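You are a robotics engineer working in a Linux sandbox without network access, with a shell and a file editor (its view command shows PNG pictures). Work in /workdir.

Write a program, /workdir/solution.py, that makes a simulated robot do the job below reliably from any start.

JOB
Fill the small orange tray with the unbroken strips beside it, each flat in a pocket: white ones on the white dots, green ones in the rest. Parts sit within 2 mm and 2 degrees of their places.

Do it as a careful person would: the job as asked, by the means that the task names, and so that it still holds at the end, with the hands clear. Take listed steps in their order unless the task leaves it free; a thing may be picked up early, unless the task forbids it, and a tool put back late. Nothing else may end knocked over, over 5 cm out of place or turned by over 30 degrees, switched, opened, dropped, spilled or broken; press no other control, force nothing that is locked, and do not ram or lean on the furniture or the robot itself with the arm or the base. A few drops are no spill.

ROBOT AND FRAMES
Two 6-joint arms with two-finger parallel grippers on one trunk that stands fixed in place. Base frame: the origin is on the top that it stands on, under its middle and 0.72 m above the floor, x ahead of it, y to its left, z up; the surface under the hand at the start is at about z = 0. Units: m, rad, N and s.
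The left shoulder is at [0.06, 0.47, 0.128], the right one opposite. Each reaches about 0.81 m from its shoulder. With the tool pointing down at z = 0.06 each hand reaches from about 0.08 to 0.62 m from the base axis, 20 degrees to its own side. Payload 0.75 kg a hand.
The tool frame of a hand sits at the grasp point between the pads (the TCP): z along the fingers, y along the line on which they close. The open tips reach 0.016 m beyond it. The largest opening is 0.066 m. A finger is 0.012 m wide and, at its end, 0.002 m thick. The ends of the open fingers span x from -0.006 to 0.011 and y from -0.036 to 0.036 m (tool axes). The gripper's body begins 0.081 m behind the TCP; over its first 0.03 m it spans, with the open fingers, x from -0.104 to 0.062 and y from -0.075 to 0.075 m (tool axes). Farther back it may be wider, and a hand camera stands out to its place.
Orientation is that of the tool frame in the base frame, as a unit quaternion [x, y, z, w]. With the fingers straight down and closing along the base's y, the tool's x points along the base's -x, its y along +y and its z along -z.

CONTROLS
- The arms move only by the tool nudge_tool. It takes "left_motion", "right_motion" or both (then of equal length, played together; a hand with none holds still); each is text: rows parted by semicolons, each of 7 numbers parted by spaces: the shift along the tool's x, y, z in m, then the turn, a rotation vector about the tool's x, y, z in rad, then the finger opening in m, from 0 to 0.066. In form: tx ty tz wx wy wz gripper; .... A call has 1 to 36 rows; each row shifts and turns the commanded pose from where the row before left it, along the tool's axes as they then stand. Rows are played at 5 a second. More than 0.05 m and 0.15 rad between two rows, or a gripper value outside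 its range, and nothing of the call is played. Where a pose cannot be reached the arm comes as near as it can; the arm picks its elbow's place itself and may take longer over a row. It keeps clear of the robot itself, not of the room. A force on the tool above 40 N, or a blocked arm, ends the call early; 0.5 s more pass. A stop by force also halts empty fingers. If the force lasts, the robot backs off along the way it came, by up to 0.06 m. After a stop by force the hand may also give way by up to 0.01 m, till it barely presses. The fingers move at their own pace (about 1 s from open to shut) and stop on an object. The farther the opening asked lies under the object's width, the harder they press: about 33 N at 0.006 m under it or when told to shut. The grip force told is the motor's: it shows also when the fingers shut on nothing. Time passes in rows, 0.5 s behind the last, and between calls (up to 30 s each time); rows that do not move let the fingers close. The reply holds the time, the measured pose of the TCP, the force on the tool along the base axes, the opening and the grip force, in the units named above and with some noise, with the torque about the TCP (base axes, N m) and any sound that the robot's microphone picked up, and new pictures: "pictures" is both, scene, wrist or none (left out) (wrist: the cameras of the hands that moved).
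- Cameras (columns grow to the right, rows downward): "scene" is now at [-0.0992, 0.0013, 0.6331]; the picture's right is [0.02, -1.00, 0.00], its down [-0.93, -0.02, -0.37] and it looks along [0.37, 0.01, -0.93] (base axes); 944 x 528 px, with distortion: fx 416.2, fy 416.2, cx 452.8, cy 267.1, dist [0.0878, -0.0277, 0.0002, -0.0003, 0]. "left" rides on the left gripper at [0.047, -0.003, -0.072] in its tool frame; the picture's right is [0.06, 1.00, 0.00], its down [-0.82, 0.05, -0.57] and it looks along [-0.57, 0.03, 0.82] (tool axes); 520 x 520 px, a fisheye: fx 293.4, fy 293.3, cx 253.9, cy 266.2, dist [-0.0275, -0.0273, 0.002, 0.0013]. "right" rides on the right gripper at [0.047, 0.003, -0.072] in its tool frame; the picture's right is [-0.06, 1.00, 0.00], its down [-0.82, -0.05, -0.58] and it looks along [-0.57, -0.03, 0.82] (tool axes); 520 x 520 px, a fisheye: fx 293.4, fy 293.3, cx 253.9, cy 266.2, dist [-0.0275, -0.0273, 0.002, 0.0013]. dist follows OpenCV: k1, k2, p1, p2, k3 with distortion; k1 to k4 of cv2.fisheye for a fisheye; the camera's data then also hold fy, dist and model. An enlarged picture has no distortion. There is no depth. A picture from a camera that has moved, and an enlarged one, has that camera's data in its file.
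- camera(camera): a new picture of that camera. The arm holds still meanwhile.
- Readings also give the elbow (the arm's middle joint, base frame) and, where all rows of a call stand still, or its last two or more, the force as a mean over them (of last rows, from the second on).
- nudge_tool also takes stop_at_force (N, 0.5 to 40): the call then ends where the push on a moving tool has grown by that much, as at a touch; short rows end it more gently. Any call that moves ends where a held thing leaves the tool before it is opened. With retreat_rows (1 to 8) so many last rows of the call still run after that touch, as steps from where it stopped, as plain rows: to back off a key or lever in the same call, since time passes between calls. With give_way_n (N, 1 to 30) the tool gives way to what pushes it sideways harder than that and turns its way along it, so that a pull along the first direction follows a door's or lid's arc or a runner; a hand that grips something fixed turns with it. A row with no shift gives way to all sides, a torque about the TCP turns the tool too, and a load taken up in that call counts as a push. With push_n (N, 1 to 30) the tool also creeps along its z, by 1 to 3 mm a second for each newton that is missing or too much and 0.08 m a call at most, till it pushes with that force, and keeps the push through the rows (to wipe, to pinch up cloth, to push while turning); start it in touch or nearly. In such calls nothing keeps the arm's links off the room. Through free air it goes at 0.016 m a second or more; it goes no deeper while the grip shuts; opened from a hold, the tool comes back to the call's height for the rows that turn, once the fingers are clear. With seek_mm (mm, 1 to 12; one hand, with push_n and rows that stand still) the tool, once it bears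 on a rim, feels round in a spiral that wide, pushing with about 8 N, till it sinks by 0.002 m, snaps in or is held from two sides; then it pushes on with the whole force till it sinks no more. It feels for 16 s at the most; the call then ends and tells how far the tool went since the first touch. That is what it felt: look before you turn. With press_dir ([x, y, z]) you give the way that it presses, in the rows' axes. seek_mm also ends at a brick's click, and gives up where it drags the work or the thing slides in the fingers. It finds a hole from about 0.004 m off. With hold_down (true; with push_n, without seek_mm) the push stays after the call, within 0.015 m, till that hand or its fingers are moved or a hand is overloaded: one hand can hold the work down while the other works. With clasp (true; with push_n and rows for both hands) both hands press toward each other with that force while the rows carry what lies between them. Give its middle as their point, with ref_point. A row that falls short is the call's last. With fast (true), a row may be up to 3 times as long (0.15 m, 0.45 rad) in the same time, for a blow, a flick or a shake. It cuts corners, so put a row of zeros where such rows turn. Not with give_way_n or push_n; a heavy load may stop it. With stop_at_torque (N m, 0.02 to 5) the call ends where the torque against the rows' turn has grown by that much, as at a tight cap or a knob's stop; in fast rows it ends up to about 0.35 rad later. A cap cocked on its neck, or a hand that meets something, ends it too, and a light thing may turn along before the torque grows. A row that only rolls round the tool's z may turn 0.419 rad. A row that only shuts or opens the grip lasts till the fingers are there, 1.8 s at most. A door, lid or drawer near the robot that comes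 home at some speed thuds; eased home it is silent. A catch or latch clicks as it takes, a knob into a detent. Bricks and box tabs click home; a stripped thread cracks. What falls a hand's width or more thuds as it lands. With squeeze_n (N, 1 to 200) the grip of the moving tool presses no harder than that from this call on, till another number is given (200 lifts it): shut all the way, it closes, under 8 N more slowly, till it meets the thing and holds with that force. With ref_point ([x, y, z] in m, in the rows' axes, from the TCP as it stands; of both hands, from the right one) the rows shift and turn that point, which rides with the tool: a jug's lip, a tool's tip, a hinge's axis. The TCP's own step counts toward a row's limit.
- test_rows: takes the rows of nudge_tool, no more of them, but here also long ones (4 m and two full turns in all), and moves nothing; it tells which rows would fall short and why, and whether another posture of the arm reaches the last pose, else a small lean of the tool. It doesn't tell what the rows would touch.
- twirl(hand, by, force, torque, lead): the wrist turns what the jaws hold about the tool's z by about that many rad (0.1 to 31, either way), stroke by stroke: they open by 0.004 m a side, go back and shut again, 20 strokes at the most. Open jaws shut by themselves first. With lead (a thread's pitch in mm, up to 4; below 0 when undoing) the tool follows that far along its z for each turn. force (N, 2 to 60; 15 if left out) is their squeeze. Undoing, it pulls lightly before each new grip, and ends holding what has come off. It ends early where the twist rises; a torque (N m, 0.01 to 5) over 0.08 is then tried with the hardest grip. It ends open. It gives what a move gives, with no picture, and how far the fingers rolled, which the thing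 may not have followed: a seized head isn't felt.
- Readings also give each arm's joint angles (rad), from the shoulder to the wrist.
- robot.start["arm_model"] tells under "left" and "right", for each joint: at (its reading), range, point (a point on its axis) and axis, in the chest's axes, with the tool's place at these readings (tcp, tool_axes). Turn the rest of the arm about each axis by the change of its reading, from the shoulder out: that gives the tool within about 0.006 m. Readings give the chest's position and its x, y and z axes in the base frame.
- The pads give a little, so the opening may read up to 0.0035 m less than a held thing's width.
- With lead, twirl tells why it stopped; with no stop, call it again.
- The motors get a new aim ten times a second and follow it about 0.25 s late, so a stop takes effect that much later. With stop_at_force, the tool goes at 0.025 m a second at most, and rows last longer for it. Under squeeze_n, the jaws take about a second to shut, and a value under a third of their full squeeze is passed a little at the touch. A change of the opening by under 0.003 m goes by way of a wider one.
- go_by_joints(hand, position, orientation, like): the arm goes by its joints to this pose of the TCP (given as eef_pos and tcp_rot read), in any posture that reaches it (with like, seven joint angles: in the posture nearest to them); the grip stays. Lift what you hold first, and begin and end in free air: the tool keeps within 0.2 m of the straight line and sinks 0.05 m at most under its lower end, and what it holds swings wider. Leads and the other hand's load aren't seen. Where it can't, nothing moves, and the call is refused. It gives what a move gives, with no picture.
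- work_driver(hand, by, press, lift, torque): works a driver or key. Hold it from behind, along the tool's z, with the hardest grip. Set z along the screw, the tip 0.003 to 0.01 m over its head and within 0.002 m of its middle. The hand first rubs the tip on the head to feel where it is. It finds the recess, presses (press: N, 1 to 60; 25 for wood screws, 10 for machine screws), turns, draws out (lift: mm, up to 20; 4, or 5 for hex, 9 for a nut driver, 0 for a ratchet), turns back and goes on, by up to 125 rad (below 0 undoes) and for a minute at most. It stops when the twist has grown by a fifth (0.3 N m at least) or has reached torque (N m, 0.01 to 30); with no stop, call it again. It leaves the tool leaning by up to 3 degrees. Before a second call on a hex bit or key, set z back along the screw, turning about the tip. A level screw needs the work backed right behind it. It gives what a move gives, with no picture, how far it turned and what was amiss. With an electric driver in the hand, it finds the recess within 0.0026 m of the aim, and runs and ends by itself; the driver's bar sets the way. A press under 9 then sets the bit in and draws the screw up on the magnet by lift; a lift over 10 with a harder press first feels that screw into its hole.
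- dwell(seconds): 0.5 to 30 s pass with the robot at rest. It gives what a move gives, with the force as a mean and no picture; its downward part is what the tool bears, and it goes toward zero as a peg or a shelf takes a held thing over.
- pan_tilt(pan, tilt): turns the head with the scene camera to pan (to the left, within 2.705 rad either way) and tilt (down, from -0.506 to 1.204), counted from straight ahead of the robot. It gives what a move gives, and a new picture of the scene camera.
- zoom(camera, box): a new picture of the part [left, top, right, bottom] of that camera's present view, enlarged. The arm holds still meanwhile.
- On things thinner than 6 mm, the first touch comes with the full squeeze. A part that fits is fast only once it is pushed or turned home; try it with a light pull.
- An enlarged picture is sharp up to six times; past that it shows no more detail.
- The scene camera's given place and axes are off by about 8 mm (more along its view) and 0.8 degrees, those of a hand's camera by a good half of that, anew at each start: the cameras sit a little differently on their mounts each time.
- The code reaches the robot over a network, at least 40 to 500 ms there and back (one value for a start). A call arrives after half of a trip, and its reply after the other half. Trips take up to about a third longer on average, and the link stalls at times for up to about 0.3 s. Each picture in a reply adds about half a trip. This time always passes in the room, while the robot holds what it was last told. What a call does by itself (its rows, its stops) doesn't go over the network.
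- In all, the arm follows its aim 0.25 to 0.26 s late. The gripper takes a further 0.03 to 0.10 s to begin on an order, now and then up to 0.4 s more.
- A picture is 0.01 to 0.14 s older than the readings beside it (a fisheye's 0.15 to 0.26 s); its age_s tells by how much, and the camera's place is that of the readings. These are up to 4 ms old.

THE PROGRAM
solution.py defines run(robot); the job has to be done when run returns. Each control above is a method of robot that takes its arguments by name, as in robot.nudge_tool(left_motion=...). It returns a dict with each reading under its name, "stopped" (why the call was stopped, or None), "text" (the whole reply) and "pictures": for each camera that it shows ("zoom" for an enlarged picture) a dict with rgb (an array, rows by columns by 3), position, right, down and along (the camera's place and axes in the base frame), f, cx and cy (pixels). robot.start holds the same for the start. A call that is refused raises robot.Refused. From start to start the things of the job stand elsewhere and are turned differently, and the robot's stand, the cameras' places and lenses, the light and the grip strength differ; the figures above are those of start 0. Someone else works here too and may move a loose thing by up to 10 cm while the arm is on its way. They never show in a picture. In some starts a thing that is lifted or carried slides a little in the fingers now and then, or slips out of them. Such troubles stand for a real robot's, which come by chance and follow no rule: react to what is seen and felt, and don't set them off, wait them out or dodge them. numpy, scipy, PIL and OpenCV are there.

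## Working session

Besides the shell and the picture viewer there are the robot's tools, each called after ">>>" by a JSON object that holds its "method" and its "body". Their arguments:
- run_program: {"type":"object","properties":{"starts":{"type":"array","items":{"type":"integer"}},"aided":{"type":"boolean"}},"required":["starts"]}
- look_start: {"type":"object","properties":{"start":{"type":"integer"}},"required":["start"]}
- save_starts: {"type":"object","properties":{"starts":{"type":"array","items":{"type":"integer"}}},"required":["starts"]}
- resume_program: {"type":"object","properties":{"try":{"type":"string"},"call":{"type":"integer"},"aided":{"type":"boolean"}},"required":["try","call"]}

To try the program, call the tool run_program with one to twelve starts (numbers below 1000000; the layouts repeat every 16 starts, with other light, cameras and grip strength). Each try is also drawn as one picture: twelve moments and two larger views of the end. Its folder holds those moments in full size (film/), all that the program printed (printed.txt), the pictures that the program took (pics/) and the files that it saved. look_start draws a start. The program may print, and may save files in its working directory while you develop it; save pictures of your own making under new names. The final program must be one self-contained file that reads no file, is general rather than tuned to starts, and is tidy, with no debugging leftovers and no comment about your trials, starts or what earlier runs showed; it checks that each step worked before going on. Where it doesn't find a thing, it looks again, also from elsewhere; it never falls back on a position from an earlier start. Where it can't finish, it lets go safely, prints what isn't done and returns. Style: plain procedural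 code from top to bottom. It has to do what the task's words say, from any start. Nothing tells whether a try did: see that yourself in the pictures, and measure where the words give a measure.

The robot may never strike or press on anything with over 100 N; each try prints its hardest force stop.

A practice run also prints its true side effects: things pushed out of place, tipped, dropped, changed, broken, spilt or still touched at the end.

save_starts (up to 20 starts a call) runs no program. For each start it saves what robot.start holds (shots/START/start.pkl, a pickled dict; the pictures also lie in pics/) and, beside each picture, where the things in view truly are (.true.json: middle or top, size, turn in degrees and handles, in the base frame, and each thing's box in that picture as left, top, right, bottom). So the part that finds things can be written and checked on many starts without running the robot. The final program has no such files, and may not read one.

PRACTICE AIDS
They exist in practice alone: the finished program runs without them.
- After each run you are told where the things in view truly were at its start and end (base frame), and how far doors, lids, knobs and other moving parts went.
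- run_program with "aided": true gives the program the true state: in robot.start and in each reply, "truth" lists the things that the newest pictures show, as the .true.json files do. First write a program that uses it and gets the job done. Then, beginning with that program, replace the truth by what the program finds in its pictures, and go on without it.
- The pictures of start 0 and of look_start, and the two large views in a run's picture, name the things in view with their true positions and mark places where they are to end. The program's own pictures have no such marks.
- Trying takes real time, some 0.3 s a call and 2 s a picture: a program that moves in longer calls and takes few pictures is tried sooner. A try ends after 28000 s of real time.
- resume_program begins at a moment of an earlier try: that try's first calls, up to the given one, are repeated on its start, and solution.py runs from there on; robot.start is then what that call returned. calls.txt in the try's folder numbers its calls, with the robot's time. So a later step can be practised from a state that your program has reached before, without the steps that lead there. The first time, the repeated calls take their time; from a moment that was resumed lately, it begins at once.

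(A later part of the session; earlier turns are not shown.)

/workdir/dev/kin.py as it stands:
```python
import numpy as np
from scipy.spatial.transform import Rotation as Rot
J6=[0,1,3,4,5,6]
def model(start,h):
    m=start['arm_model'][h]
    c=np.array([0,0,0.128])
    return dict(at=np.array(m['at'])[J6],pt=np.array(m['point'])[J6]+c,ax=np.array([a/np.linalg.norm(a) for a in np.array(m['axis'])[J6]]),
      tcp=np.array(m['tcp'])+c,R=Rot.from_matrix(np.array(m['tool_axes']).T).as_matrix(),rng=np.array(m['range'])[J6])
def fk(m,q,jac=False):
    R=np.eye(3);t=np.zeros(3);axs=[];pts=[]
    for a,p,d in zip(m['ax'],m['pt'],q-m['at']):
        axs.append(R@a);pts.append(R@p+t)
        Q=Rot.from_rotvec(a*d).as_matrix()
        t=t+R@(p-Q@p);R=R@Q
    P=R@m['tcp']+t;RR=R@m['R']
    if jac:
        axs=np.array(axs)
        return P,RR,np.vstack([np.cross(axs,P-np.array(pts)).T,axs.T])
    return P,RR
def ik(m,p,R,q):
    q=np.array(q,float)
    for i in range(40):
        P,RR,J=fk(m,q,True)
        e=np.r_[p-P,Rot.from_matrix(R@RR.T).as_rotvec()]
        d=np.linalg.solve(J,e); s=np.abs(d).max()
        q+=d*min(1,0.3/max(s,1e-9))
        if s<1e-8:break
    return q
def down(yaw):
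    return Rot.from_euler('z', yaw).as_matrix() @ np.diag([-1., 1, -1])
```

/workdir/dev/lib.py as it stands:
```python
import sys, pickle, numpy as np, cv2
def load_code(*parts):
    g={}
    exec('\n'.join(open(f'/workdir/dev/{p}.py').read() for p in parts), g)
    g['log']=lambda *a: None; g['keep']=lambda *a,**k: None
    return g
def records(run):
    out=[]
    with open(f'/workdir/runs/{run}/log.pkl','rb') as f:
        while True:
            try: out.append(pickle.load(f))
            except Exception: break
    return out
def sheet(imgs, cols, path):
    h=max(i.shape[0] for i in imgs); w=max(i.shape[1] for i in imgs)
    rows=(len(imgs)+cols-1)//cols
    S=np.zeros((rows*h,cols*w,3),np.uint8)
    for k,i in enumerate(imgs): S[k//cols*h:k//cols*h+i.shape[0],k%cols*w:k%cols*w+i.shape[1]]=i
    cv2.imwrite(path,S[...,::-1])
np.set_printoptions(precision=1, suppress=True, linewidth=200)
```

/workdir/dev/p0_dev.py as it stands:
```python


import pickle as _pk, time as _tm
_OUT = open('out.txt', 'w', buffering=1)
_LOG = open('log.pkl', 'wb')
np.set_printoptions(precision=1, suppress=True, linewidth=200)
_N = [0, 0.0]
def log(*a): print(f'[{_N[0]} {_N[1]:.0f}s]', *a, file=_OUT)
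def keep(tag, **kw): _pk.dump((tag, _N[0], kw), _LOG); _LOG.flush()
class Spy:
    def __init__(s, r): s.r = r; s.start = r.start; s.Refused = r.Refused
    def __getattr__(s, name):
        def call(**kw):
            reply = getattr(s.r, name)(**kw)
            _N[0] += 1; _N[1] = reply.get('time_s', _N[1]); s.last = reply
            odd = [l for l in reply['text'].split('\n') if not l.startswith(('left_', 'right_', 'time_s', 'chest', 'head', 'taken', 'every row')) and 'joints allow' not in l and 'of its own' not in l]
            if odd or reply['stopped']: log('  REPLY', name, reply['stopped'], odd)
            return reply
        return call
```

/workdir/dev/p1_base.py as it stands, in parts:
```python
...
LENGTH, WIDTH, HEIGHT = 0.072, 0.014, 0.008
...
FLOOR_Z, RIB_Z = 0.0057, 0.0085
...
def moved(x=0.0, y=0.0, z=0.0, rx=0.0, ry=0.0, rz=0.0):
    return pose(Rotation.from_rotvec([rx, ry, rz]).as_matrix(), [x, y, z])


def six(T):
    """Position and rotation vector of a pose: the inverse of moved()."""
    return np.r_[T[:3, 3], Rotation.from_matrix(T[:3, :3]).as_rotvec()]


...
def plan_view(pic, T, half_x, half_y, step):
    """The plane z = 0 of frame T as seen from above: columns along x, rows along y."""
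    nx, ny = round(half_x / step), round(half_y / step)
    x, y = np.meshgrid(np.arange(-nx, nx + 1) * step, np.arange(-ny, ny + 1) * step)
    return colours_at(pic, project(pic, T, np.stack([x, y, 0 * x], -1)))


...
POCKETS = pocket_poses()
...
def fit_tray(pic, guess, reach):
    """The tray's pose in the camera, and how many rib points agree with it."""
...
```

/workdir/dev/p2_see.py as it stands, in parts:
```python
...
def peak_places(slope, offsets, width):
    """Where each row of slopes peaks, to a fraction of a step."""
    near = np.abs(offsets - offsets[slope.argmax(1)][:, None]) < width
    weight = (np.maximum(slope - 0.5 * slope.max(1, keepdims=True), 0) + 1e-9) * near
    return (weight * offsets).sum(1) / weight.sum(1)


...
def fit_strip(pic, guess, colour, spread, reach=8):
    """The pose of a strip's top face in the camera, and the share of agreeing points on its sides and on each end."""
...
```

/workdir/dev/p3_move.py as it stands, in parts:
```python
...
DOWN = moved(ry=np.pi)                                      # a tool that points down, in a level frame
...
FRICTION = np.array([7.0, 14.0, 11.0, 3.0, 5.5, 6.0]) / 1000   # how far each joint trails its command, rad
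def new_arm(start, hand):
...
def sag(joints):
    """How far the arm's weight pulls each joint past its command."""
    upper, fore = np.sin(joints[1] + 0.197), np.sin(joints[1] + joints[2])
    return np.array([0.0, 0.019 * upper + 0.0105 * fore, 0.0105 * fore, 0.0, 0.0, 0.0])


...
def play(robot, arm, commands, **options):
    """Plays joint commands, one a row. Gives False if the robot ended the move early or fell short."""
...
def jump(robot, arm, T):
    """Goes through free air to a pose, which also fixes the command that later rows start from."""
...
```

View /tmp/a.png

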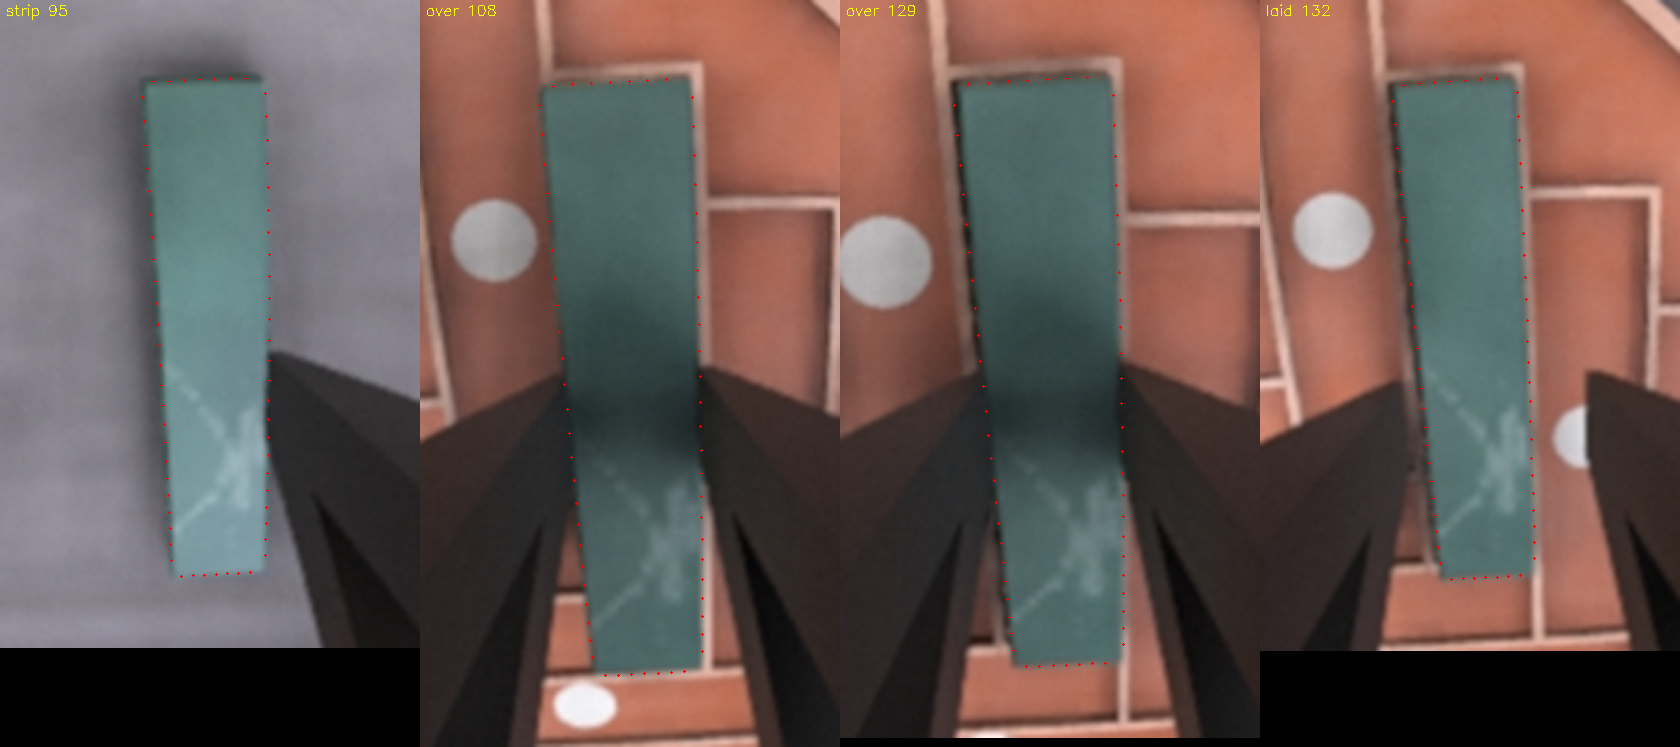

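```bash
cd /workdir/dev && cat > b2.py <<'EOF'
from lib import *
globals().update(load_code('p1_base','p2_see'))
ims=[]
for run,sel in (('008_start5',{85:11,132:2,170:1}),('008_start8',{79:11,158:1})):
  for tag,n,d in records(run):
    if tag=='laid' and n in sel:
        F=d['Tt']@POCKETS[sel[n]]@moved(z=HEIGHT+FLOOR_Z-RIB_Z)
        v=plan_view(d['pic'],F,0.042,0.012,0.00005)
        print(run,n,'cam',inv(F)[:3,3]*1e3)
        ims.append(np.clip(v,0,255).astype(np.uint8)[60:-60])
sheet(ims[:3]+ims[4:],1,'/tmp/a.png')
EOF
python b2.py; python - <<'EOF'
import json,glob
for f in sorted(glob.glob('/workdir/shots/[0-3]/pics/*scene.true.json')):
    t=json.load(open(f))
    t=t if isinstance(t,list) else t.get('things',t)
    print([ (x['name'][:12],x.get('size')) for x in t][:6])
EOF
```

```text
008_start5 85 cam [-12.9  -1.4 112.7]
008_start5 132 cam [-44.7   2.2 106.3]
008_start5 170 cam [-14.8  -0.3 107.2]
008_start8 79 cam [-20.3  -1.5 113.6]
008_start8 158 cam [-13.5   2.   97.5]
[('marble strip', [0.072, 0.014, 0.008]), ('marble strip', [0.072, 0.014, 0.008]), ('marble strip', [0.072, 0.014, 0.008]), ('marble strip', [0.072, 0.014, 0.008]), ('marble strip', [0.072, 0.014, 0.008]), ('marble strip', [0.072, 0.014, 0.008])]
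[('marble strip', [0.072, 0.014, 0.008]), ('marble strip', [0.072, 0.014, 0.008]), ('marble strip', [0.072, 0.014, 0.008]), ('marble strip', [0.072, 0.014, 0.008]), ('marble strip', [0.072, 0.014, 0.008]), ('marble strip', [0.072, 0.014, 0.008])]
[('marble strip', [0.072, 0.014, 0.008]), ('marble strip', [0.072, 0.014, 0.008]), ('marble strip', [0.072, 0.014, 0.008]), ('marble strip', [0.072, 0.014, 0.008]), ('marble strip', [0.072, 0.014, 0.008]), ('marble strip', [0.072, 0.014, 0.008])]
[('marble strip', [0.072, 0.014, 0.008]), ('marble strip', [0.072, 0.014, 0.008]), ('marble strip', [0.072, 0.014, 0.008]), ('marble strip', [0.072, 0.014, 0.008]), ('marble strip', [0.072, 0.014, 0.008]), ('marble strip', [0.072, 0.014, 0.008])]
```

View /tmp/a.png

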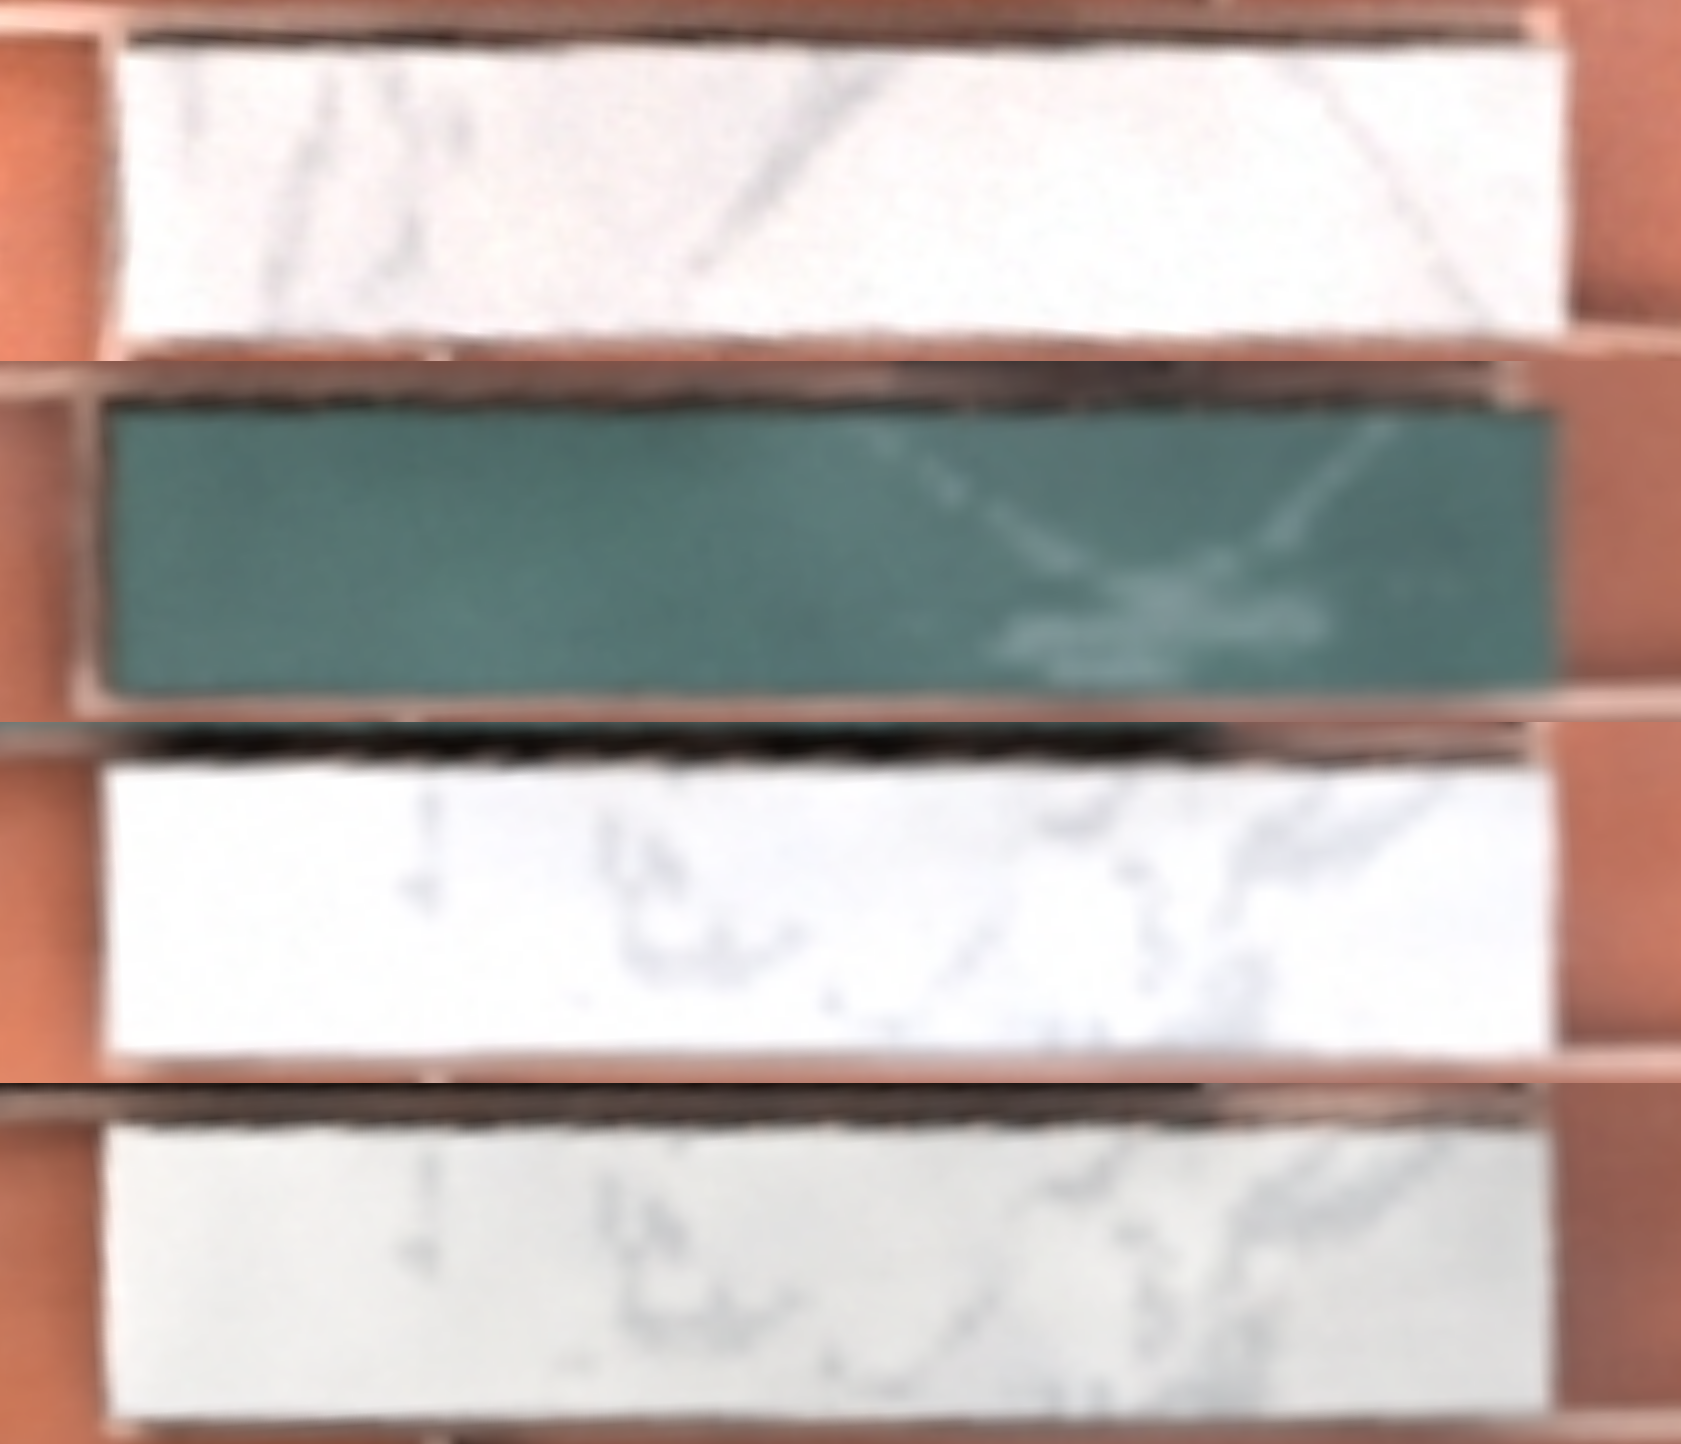

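```bash
cd /workdir/dev && cat > b3.py <<'EOF'
from lib import *
globals().update(load_code('p1_base','p2_see'))
def edges(pic,F,colour):
    st=0.00005
    v=plan_view(pic,F,0.042,0.012,st)
    out=[]
    for mix in ([-1,1,0],[0,1,0]) if colour=='green' else ([0,.3,.7],):
        g=v@np.array(mix,float)
        px=gaussian_filter1d(g[240-90:240+90].mean(0),3,order=1); py=gaussian_filter1d(g[:,840-600:840+300].mean(1),3,order=1)
        xs=(np.arange(len(px))-840)*st*1e3; ys=(np.arange(len(py))-240)*st*1e3
        def pk(p,s,c,sg):
            m=np.abs(s-c)<1.6
            return peak_places((sg*p[m])[None],s[m],0.6)[0]
        a,b,c,d=pk(px,xs,-36,1),pk(px,xs,36,-1),pk(py,ys,-7.2,1),pk(py,ys,7.2,-1)
        out.append(f'L {b-a:.2f} W {d-c:.2f} x {(a+b)/2:.2f} y {(c+d)/2:.2f} ends {a:.2f} {b:.2f} sides {c:.2f} {d:.2f}')
    return out
Z=moved(z=HEIGHT+FLOOR_Z-RIB_Z)
for run,sel in (('008_start5',{85:[11],132:[2],170:[1,2]}),('008_start8',{79:[11,12],158:[1,2]})):
  R=records(run)
  for tag,n,d in R:
    if tag=='laid' and n in sel:
      for p in sel[n]:
        F=d['Tt']@POCKETS[p]@Z
        print(run,n,p,'cam',inv(F)[:3,3]*1e3,*edges(d['pic'],F,'white' if p in(1,11) else 'green'),sep=' | ')
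  pic=R[-1][2]['pic']; T,n=fit_tray(pic,R[0][2]['T'],0.03); print(n, six(inv(R[0][2]['T'])@T)*1e3)
  for p in (11,12,1,2):
        F=T@POCKETS[p]@Z
        print(run,'zoom',p,'cam',inv(F)[:3,3]*1e3,*edges(pic,F,'white' if p in(1,11) else 'green'),sep=' | ')
EOF
python b3.py
```

```text
008_start5 | 85 | 11 | cam | [-12.9  -1.4 112.7] | L 72.24 W 14.37 x 0.16 y 0.61 ends -35.96 36.29 sides -6.57 7.80
008_start5 | 132 | 2 | cam | [-44.7   2.2 106.3] | L 72.23 W 14.42 x -0.34 y 0.62 ends -36.45 35.78 sides -6.59 7.83 | L 70.78 W 14.95 x -0.75 y 1.17 ends -36.15 34.64 sides -6.30 8.65
008_start5 | 170 | 1 | cam | [-14.8  -0.3 107.2] | L 72.43 W 14.37 x -0.49 y 0.33 ends -36.70 35.72 sides -6.86 7.52
008_start5 | 170 | 2 | cam | [  2.1  16.6 107.2] | L 72.22 W 14.62 x -0.10 y 0.71 ends -36.21 36.02 sides -6.60 8.02 | L 72.49 W 14.11 x 0.49 y 0.96 ends -35.76 36.73 sides -6.09 8.02
538 [ -5.3  -7.4   0.1   0.2  -0.  -15.5]
008_start5 | zoom | 11 | cam | [-246.6 -164.2  630.5] | L 72.47 W 14.37 x 0.11 y 0.54 ends -36.13 36.34 sides -6.64 7.73
008_start5 | zoom | 12 | cam | [-229.7 -147.3  630.5] | L 70.77 W 14.54 x 0.66 y 1.32 ends -34.72 36.04 sides -5.95 8.59 | L 72.15 W 15.49 x -0.11 y 0.07 ends -36.19 35.96 sides -7.67 7.82
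008_start5 | zoom | 1 | cam | [-171.8 -239.   630.5] | L 72.45 W 14.41 x -0.42 y 0.36 ends -36.65 35.80 sides -6.85 7.57
008_start5 | zoom | 2 | cam | [-154.9 -222.1  630.5] | L 72.50 W 14.32 x -0.21 y 0.64 ends -36.47 36.04 sides -6.52 7.80 | L 72.78 W 13.90 x 0.33 y 0.69 ends -36.06 36.72 sides -6.26 7.65
008_start8 | 79 | 11 | cam | [-20.3  -1.5 113.6] | L 72.26 W 14.45 x -0.32 y -0.03 ends -36.45 35.81 sides -7.25 7.20
008_start8 | 79 | 12 | cam | [ -3.4  15.4 113.6] | L 72.43 W 15.15 x 1.23 y -0.07 ends -34.98 37.45 sides -7.64 7.51 | L 74.11 W 15.55 x 0.43 y -0.51 ends -36.63 37.48 sides -8.28 7.26
008_start8 | 158 | 1 | cam | [-13.5   2.   97.5] | L 72.42 W 14.45 x -0.61 y 0.50 ends -36.82 35.60 sides -6.73 7.73
008_start8 | 158 | 2 | cam | [ 3.4 18.9 97.5] | L 72.14 W 14.50 x 0.51 y -0.47 ends -35.55 36.58 sides -7.72 6.78 | L 73.57 W 13.91 x -0.65 y -0.38 ends -37.43 36.14 sides -7.33 6.58
507 [ 0.1  0.1 -0.   0.   0.1 -0.2]
008_start8 | zoom | 11 | cam | [-245.  -168.6  628.6] | L 72.38 W 14.12 x -0.33 y 0.13 ends -36.52 35.86 sides -6.92 7.19
008_start8 | zoom | 12 | cam | [-228.1 -151.7  628.6] | L 72.49 W 14.41 x 1.24 y 0.03 ends -35.00 37.49 sides -7.17 7.24 | L 71.89 W 13.67 x 1.01 y 0.12 ends -34.93 36.96 sides -6.72 6.96
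008_start8 | zoom | 1 | cam | [-170.1 -243.4  628.6] | L 72.27 W 14.48 x -0.64 y 0.35 ends -36.78 35.50 sides -6.89 7.59
008_start8 | zoom | 2 | cam | [-153.2 -226.5  628.6] | L 72.44 W 14.37 x 0.42 y -0.61 ends -35.80 36.64 sides -7.80 6.57 | L 72.03 W 13.91 x 0.25 y -0.74 ends -35.76 36.27 sides -7.69 6.21
```

```bash
cd /workdir/dev && sed -i 's/^LENGTH, WIDTH, HEIGHT = .*/LENGTH, WIDTH, HEIGHT = 0.07232, 0.0144, 0.008/' p1_base.py && cat > b4.py <<'EOF'
from lib import *
globals().update(load_code('p1_base','p2_see'))
for run in ('008_start5','008_start8','008_start12'):
  for tag,n,d in records(run):
    if tag=='laid':
        T,k=fit_strip(d['pic'],d['guess'],d['colour'],[0.005, 0.005, 0.003, 0.2, 0.05, 0.05])
        print(run,n,d['colour'],k*100,six(inv(d['guess'])@T)*1e3)
    if tag in('held','over') and run=='008_start8':
        T,k=fit_strip(d['pic'],d['guess'],d['colour'],[0.005, 0.001, 0.003, 0.02, 0.05, 0.05])
        print('   ',tag,n,d['colour'],k*100,six(inv(d['eye']@T)@moved(0.0026,0,0.016)@moved(ry=np.pi))*1e3)
R=records('008_start8')
pic=R[-1][2]['pic']; T,n=fit_tray(pic,R[0][2]['T'],0.03)
a=plan_view(pic,T@moved(z=0.0137),0.06,0.11,0.00025).astype(np.uint8)
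b=[d for t,n,d in R if n==79][0]['pic']['rgb']
b=cv2.resize(b,None,fx=1.69,fy=1.69,interpolation=cv2.INTER_CUBIC)
cv2.imwrite('/tmp/a.png',np.hstack([a[:879],b[:879]])[...,::-1])
EOF
python b4.py; tail -5 ../runs/008_start8/printed.txt
```

```text
008_start5 50 green [24.  71.4 78.6] [ -1.1  -1.3   7.9  72.3 221.4  11.6]
008_start5 85 white [100.  100.   85.7] [ 0.2  0.6 -0.1 -1.6  1.1 -0.5]
008_start5 132 green [100. 100. 100.] [-0.3  0.6  0.3 15.1  7.7  1. ]
008_start5 170 white [ 95.8 100.  100. ] [ -0.4   0.4   0.2 -34.9   8.    1.5]
    held 26 green [53.1 85.7 92.9] [-1.9  0.1 -1.8 22.9 37.5 -0.5]
    over 28 green [ 71.9 100.  100. ] [-2.2 -0.1 -1.3 23.  37.1  0.5]
    over 38 green [ 68.8 100.  100. ] [-2.1 -0.  -1.8 10.2 26.5 -1.9]
    over 42 green [ 66.7 100.  100. ] [-1.9  0.1 -2.9 -4.7  4.9 -3.4]
    over 44 green [ 65.6 100.  100. ] [-2.2 -0.1 -1.3 -5.1 10.8 -2.4]
008_start8 47 green [ 94.8 100.   85.7] [  1.4  -0.4   2.5 -24.7 -11.7  -2.1]
    held 60 white [ 69.8  71.4 100. ] [ 27.3   0.3  -7.2   8.5 124.1   6.1]
    over 62 white [ 77.1  42.9 100. ] [ 27.4  -0.2  -2.2 -20.8  14.1  -2.1]
    over 69 white [ 77.1  57.1 100. ] [ 27.5  -0.1  -3.8 -26.   54.5   0.4]
    over 74 white [ 78.1  57.1 100. ] [ 27.6  -0.1  -3.8 -33.5  32.7  -1.3]
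    over 76 white [75.  85.7 78.6] [ 27.8  -0.2  -3.5 -22.  -26.5  -5.4]
008_start8 79 white [ 94.8 100.   78.6] [-0.4  0.1 -0.1 16.7 -4.8  7.7]
    held 101 green [ 72.9 100.  100. ] [ 0.3 -0.  -0.1 -2.3 38.6  2.2]
    over 103 green [ 74. 100. 100.] [  0.2  -0.   -0.3 -13.5  36.8   2.4]
    over 109 green [ 74. 100. 100.] [ 0.2 -0.  -0.2 -3.2 33.7  3. ]
    over 118 green [ 72.9 100.  100. ] [ 0.2  0.   0.1 -2.9 19.4  4.8]
    over 120 green [ 70.8 100.  100. ] [  0.6  -0.   -2.6 -33.7 -23.    6.9]
008_start8 123 green [ 78.1 100.  100. ] [  0.1   0.7   2.4 145.4  22.5   0.3]
    held 136 white [ 78.1  71.4 100. ] [27.  -0.  -3.4  1.5 68.2 -3. ]
    over 138 white [ 75.   78.6 100. ] [26.9 -0.  -3.7  9.7 77.  -1.7]
    over 148 white [ 74.   92.9 100. ] [27.1  0.  -3.9  8.9 76.6  0.7]
    over 153 white [ 77.1 100.  100. ] [27.1  0.  -4.  11.2 83.7  0.7]
    over 155 white [ 78.1 100.  100. ] [27.2 -0.  -4.   3.6 21.3  0.2]
008_start8 158 white [100. 100. 100.] [-0.5  0.5  0.2 -1.9 11.  -0.5]
008_start12 48 green [100. 100. 100.] [  0.9  -0.1   1.8   0.8 -17.3   0.5]
008_start12 84 white [ 79.2 100.  100. ] [   1.4    0.3    2.1 -199.8  -44.8    2.8]
008_start12 128 green [ 94.8 100.  100. ] [ 0.7  0.5  3.4 -8.1 14.2  9. ]
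008_start12 170 white [ 99. 100. 100.] [-0.4 -0.2 -0.1 25.5 -3.3  1.2]
```

View /tmp/a.png

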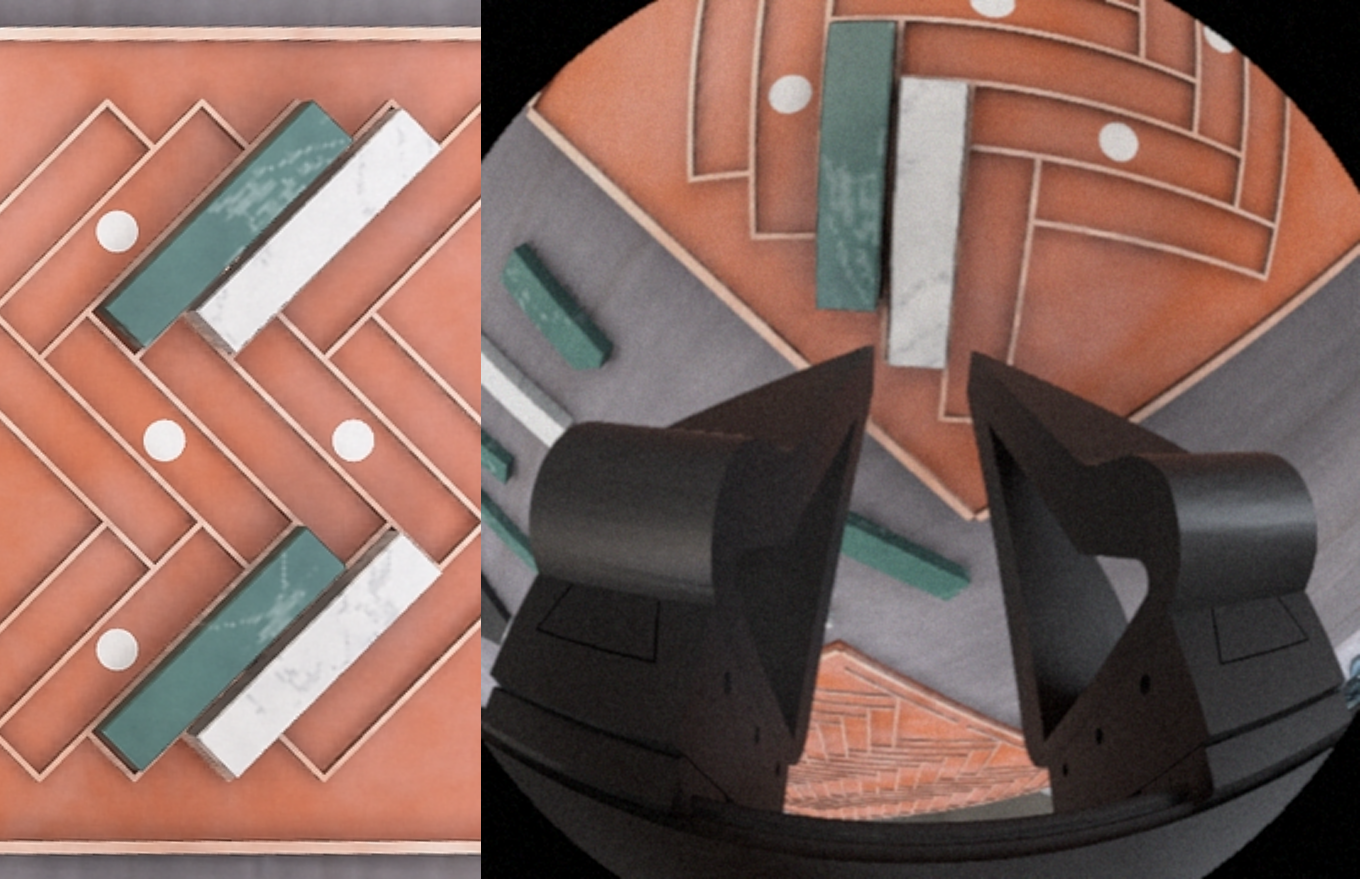

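```bash
cd /workdir; ls runs/005_start3 runs/006_start3 runs/007_start3; sed -n 1,200p runs/006_start3/solution.py | tail -50; cat dev/a2.py
```

```text
runs/005_start3:
calls.txt
film
film.png
pics
printed.txt
solution.py

runs/006_start3:
calls.txt
film
film.png
log.pkl
out.txt
pics
printed.txt
solution.py

runs/007_start3:
calls.txt
film
film.png
log.pkl
out.txt
pics
printed.txt
solution.py
        t=time.time()
        r=robot.nudge_tool(**{h+'_motion':txt(rows)},**kw)
        r.pop('truth',None)
        log.append((tag,S['q'].copy(),r))
        print(tag,'%.1f'%(time.time()-t),r['time_s'],np.round((S['q']-np.array(r[h+'_joint angles'])[J6])*1e3,1),np.round((np.array(r[h+'_eef_pos'])-S['p'])*1e3,1),r['stopped'])
        return r
    def line(p1,R1,step=0.04,turn=0.14):
        p0,R0=S['p'],S['R'];p1=np.array(p1)
        w=Rot.from_matrix(R0.T@R1).as_rotvec()
        n=max(1,int(np.ceil(np.linalg.norm(p1-p0)/step)),int(np.ceil(np.linalg.norm(w)/turn)))
        return [(p0+(p1-p0)*k/n,R0@Rot.from_rotvec(w*k/n).as_matrix()) for k in range(1,n+1)]
    def pic(tag,**kw):
        t=time.time()
        r=robot.zoom(camera=h,**kw) if kw else robot.camera(camera=h)
        r.pop('truth',None);log.append((tag,S['q'].copy(),r));print('pic %.1f'%(time.time()-t))
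    db=np.array([7,14,-11,-4,6,6])*1e-3
    def dither(a0,a1,n,hold=1):
        q=S['q'].copy()
        out=[]
        for k,a in enumerate(np.linspace(a0,a1,n)):
            out+=[fk(m,q+db*a*(-1)**k)]*hold
        return out+[fk(m,q)]
    print(time.ctime())
    S['p']=np.array([0.2,0.0,0.16]);S['R']=down(-0.785);S['q']=ik(m,S['p'],S['R'],S['q'])
    r=robot.go_by_joints(hand=h,position=S['p'].tolist(),orientation=Rot.from_matrix(S['R']).as_quat().tolist())
    print(r['time_s'],np.round((S['q']-np.array(r[h+'_joint angles'])[J6])*1e3,1))
    play('zero',[(S['p'],S['R'])]*3)
    k=0
    for p,yaw,gap,dd in [([0.17,0.0,0.14],-0.785,0.066,(3,1,10,1)),([0.17,-0.03,0.09],-1.57,0.066,(3,1,6,2)),([0.16,-0.02,0.06],-2.356,0.04,(4,1,10,1)),([0.24,-0.07,0.045],-0.785,0.02,(3,1,10,1)),([0.2,0.0,0.045],-0.785,0.0,(3,1,10,1)),([0.2,0.04,0.045],0.785,0.066,(3,1,10,1))]:
        S['gap']=gap
        play('move',line(p,down(yaw)))
        play('dither',dither(*dd))
        pic('cal')
        if k in(3,5): pic('zoom',box=[190,60,330,200])
        if k in(3,): pic('zoom',box=[190,160,330,300])
        k+=1
    S['gap']=0.03
    play('move',line([0.18,0.0,0.06],down(-0.785)))
    play('dither',dither(3,1,10));pic('seq')
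    q0=S['q'].copy()
    for dd in [(2,1,8,1),(3,1,8,1),(4,1,8,1),(2,1,4,2)]:
        for sg in (1,-1):
            play('off',[fk(m,q0+sg*3*db)]*3+[fk(m,q0)]*2)
            play('dither %s'%(dd,),dither(*dd),pictures='wrist')
    for sg in (1,-1):
        for k in range(8):
            q=S['q'].copy();q[0]+=sg*0.001*(1 if k else (5 if sg>0 else 12));q[1]+=sg*0.001*(1 if k else (10 if sg>0 else 22))
            play('step',[fk(m,q)]*2,pictures='wrist')
    print(time.ctime())
    pickle.dump((s,log), open('log.pkl', 'wb'))
import sys,pickle;sys.path.insert(0,'dev')
from traygeo import *
from kin import *
np.set_printoptions(precision=1,suppress=True,linewidth=200)
sc=16.9/17
g=np.array([0.07526*sc,0.0169,0,0,0.0085,0.0059,0.10321*sc,0.0085])
P,D,dots=geom(g);wid=np.r_[np.full(450,0.0014),np.full(120,0.0031)]
tray=pose(Rot.from_euler('z',1,degrees=True).as_matrix(),[0.165,0.005,0])
def fit(p,T):
    for rng in(0.005,0.002,0.001):
        ok,uv,W=ridge(p,T,P,D,wid,rng)
        def res(x):
            TT=exp6(x)@T
            a=project(p,apply(TT,P[ok]));t=project(p,apply(TT,P[ok]+D[ok]*1e-4))-a;t/=np.linalg.norm(t,axis=1)[:,None]
            return t[:,0]*(uv-a)[:,1]-t[:,1]*(uv-a)[:,0]
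        x=least_squares(res,np.zeros(6),loss='soft_l1',f_scale=0.3,x_scale=1e-3);T=exp6(x.x)@T
    return T,np.median(np.abs(x.fun))
pics,Ts=pickle.load(open('dev/geo.pkl','rb'))
for run,k in(('006_start0',7),('006_start3',14)):
    s,l=pickle.load(open(f'runs/{run}/log.pkl','rb'));m=model(s,'left')
    E=inv(told(pics[k]))@tray@inv(Ts[k]);q0=None
    for t,qc,r in l:
        if 'time_s' in r and 'left' in r['pictures']:
            p=r['pictures']['left']
            T,e=fit(p,inv(told(p)@E)@tray)
            q=np.array(r['left_joint angles'])[J6]
            tool=pose(Rot.from_quat(r['left_tcp_rot']).as_matrix(),r['left_eef_pos'])
            if q0 is None:q0=qc;X=inv(told(p))@tool
            rd=told(p)@X
            tr=tray@inv(T)@inv(E)@X
            qt=ik(m,tr[:3,3],tr[:3,:3],q);qr=ik(m,rd[:3,3],rd[:3,:3],q)
            print(t[:4],'%.2f'%e,'cmd',(qc-q0)[:2]*1e3,'read',(qr-q0)*1e3,'true',(qt-q0)*1e3,'pos',tr[:3,3]*1e3,'true-read',(tr-tool)[:3,3]*1e3)
```

```bash
cd /workdir && cat > dev/x2.py <<'EOF'

def run(robot):
    robot = Spy(robot)
    rng = np.random.default_rng(1)
    arm = new_arm(robot.start, "left")
    T0 = moved(0.2, 0.0, 0.1, rz=-0.785) @ DOWN
    jump(robot, arm, T0)
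    q0 = arm["command"].copy()
    def go(tag, commands):
        play(robot, arm, commands)
        r = robot.last
        keep(tag, commands=np.array(commands) - q0, read=arm["read"] - q0, raw=np.delete(r["left_joint angles"], 2) - q0, pos=r["left_eef_pos"], rot=r["left_tcp_rot"], t=r["time_s"], sag=sag(arm["read"]), force=r["left_wrist_force"])
    for k in list(range(0, 24)) + list(range(24, -24, -1)) + list(range(-24, 10)):
        go("stair", [q0 + k * 0.001])
    for k in range(10): go("hold", [arm["command"]])
    for k in range(120):
        n = [1, 3, 8][k % 3]
        q = q0 + rng.uniform(-1, 1, 6) * (FRICTION + 0.008)
        go("ramp", list(np.linspace(arm["command"], q, n + 1)[1:]) + [q])
EOF
cat dev/p1_base.py dev/p0_dev.py dev/p2_see.py dev/p3_move.py dev/x2.py > solution.py
```

```text
(no output)
```

>>> {"method": "run_program", "body": {"starts": [12,5], "aided": true}}

```text
start 12: the program ran to its end; ended at 282 s after 237 calls; force stops 0; side effects: none; picture: runs/009_start12/film.png
truly, at the start (base frame, m): marble strip middle [0.109, 0.205, 0.004], turned -88.0 degrees; marble strip middle [0.253, 0.189, 0.004], turned -112.0 degrees; marble strip middle [0.353, -0.051, 0.004], turned 6.0 degrees; marble strip middle [0.216, -0.158, 0.004], turned 11.0 degrees; marble strip middle [0.127, -0.253, 0.004], turned 6.0 degrees; marble strip middle [0.213, -0.301, 0.004], turned -6.0 degrees; marble strip middle [0.036, -0.141, 0.004], turned -2.0 degrees; marble strip middle [0.142, 0.173, 0.004], turned -90.0 degrees; marble strip middle [0.092, 0.347, 0.004], turned -84.0 degrees; marble strip middle [0.062, 0.187, 0.004], turned -87.0 degrees; marble strip middle [0.18, 0.184, 0.004], turned -85.0 degrees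; marble strip middle [0.193, -0.21, 0.004], turned 0.0 degrees; marble strip middle [0.01, -0.254, 0.004], turned 3.0 degrees; marble strip middle [0.093, -0.184, 0.004], turned -5.0 degrees; marble strip middle [0.199, 0.274, 0.004], turned -108.0 degrees; laid stone strip middle [0.435, 0.232, 0.008], turned 48.0 degrees
truly, at the end (base frame, m): marble strip middle [0.109, 0.205, 0.004], turned -88.0 degrees; marble strip middle [0.253, 0.189, 0.004], turned -112.0 degrees; marble strip middle [0.353, -0.051, 0.004], turned 6.0 degrees; marble strip middle [0.216, -0.158, 0.004], turned 11.0 degrees; marble strip middle [0.127, -0.253, 0.004], turned 6.0 degrees; marble strip middle [0.213, -0.301, 0.004], turned -6.0 degrees; marble strip middle [0.036, -0.141, 0.004], turned -2.0 degrees; marble strip middle [0.142, 0.173, 0.004], turned -90.0 degrees; marble strip middle [0.092, 0.347, 0.004], turned -84.0 degrees; marble strip middle [0.062, 0.187, 0.004], turned -87.0 degrees; marble strip middle [0.18, 0.184, 0.004], turned -85.0 degrees; marble strip middle [0.193, -0.21, 0.004], turned 0.0 degrees; marble strip middle [0.01, -0.254, 0.004], turned 3.0 degrees; marble strip middle [0.093, -0.184, 0.004], turned -5.0 degrees; marble strip middle [0.199, 0.274, 0.004], turned -108.0 degrees; small pattern tray middle [0.165, 0.005, 0.004], turned -89.0 degrees

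start 5: the program ran to its end; ended at 285 s after 237 calls; force stops 0; side effects: none; picture: runs/009_start5/film.png
truly, at the start (base frame, m): marble strip middle [0.138, 0.184, 0.004], turned -108.0 degrees; marble strip middle [0.301, 0.178, 0.004], turned -70.0 degrees; marble strip middle [0.334, -0.077, 0.004], turned -18.0 degrees; marble strip middle [0.243, -0.173, 0.004], turned 7.0 degrees; marble strip middle [0.219, -0.296, 0.004], turned -13.0 degrees; marble strip middle [0.235, -0.222, 0.004], turned 2.0 degrees; marble strip middle [0.031, -0.141, 0.004], turned 14.0 degrees; marble strip middle [0.077, 0.17, 0.004], turned -91.0 degrees; marble strip middle [0.193, 0.206, 0.004], turned -115.0 degrees; marble strip middle [0.013, 0.116, 0.004], turned -83.0 degrees; marble strip middle [0.124, 0.304, 0.004], turned -73.0 degrees; marble strip middle [0.128, -0.25, 0.004], turned 4.0 degrees; marble strip middle [0.093, -0.304, 0.004], turned -27.0 degrees; marble strip middle [0.006, -0.187, 0.004], turned -2.0 degrees; marble strip middle [0.308, 0.29, 0.004], turned -86.0 degrees; small pattern tray middle [0.165, 0.005, 0.004], turned -89.0 degrees
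truly, at the end (base frame, m): marble strip middle [0.138, 0.184, 0.004], turned -108.0 degrees; marble strip middle [0.301, 0.178, 0.004], turned -70.0 degrees; marble strip middle [0.334, -0.077, 0.004], turned -18.0 degrees; marble strip middle [0.243, -0.173, 0.004], turned 7.0 degrees; marble strip middle [0.219, -0.296, 0.004], turned -13.0 degrees; marble strip middle [0.235, -0.222, 0.004], turned 2.0 degrees; marble strip middle [0.031, -0.141, 0.004], turned 14.0 degrees; marble strip middle [0.077, 0.17, 0.004], turned -91.0 degrees; marble strip middle [0.193, 0.206, 0.004], turned -115.0 degrees; marble strip middle [0.013, 0.116, 0.004], turned -83.0 degrees; marble strip middle [0.124, 0.304, 0.004], turned -73.0 degrees; marble strip middle [0.128, -0.25, 0.004], turned 4.0 degrees; marble strip middle [0.093, -0.304, 0.004], turned -27.0 degrees; marble strip middle [0.006, -0.187, 0.004], turned -2.0 degrees; marble strip middle [0.308, 0.29, 0.004], turned -86.0 degrees; small pattern tray middle [0.165, 0.005, 0.004], turned -89.0 degrees
```

```bash
cd /workdir/dev && cat > b5.py <<'EOF'
from lib import *
ims=[]
for run in ('009_start12','009_start5'):
    R=records(run)
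    st=[d for t,n,d in R if t in('stair','hold')]
    print(st[5]['pos'],st[5]['rot'],repr(st[5]['raw']*1e3))
    c=np.array([d['commands'][-1]+d['sag'] for d in st])*1e3; r=np.array([d['read'] for d in st])*1e3; w=np.array([d['raw'] for d in st])*1e3
    for j in range(6):
        im=np.full((330,480,3),255,np.uint8); m=c[:,j].mean()
        for v in range(-30,31,10): cv2.line(im,(0,165-5*v),(480,165-5*v),(220,220,220))
        for arr,col in ((c,(0,0,0)),(w,(0,160,0)),(r,(255,0,0))):
            cv2.polylines(im,[np.c_[np.arange(len(c))*4,165-(arr[:,j]-m)*5].astype(np.int32)],False,col)
        cv2.putText(im,f'{run} j{j}',(5,15),0,.5,(0,0,255)); ims.append(im)
sheet(ims,3,'/tmp/a.png')
EOF
python b5.py
```

```text
[0.1975, 0.0043, 0.0899] [0.383, 0.924, 0.013, -0.01] array([ 3.8, 13.8, 10.6, -0.5,  6.1,  1.6])
[0.1983, 0.0056, 0.0829] [0.38, 0.925, 0.018, -0.016] array([-2.6, 27.1, 12. ,  1.7,  8.7,  1.3])
```

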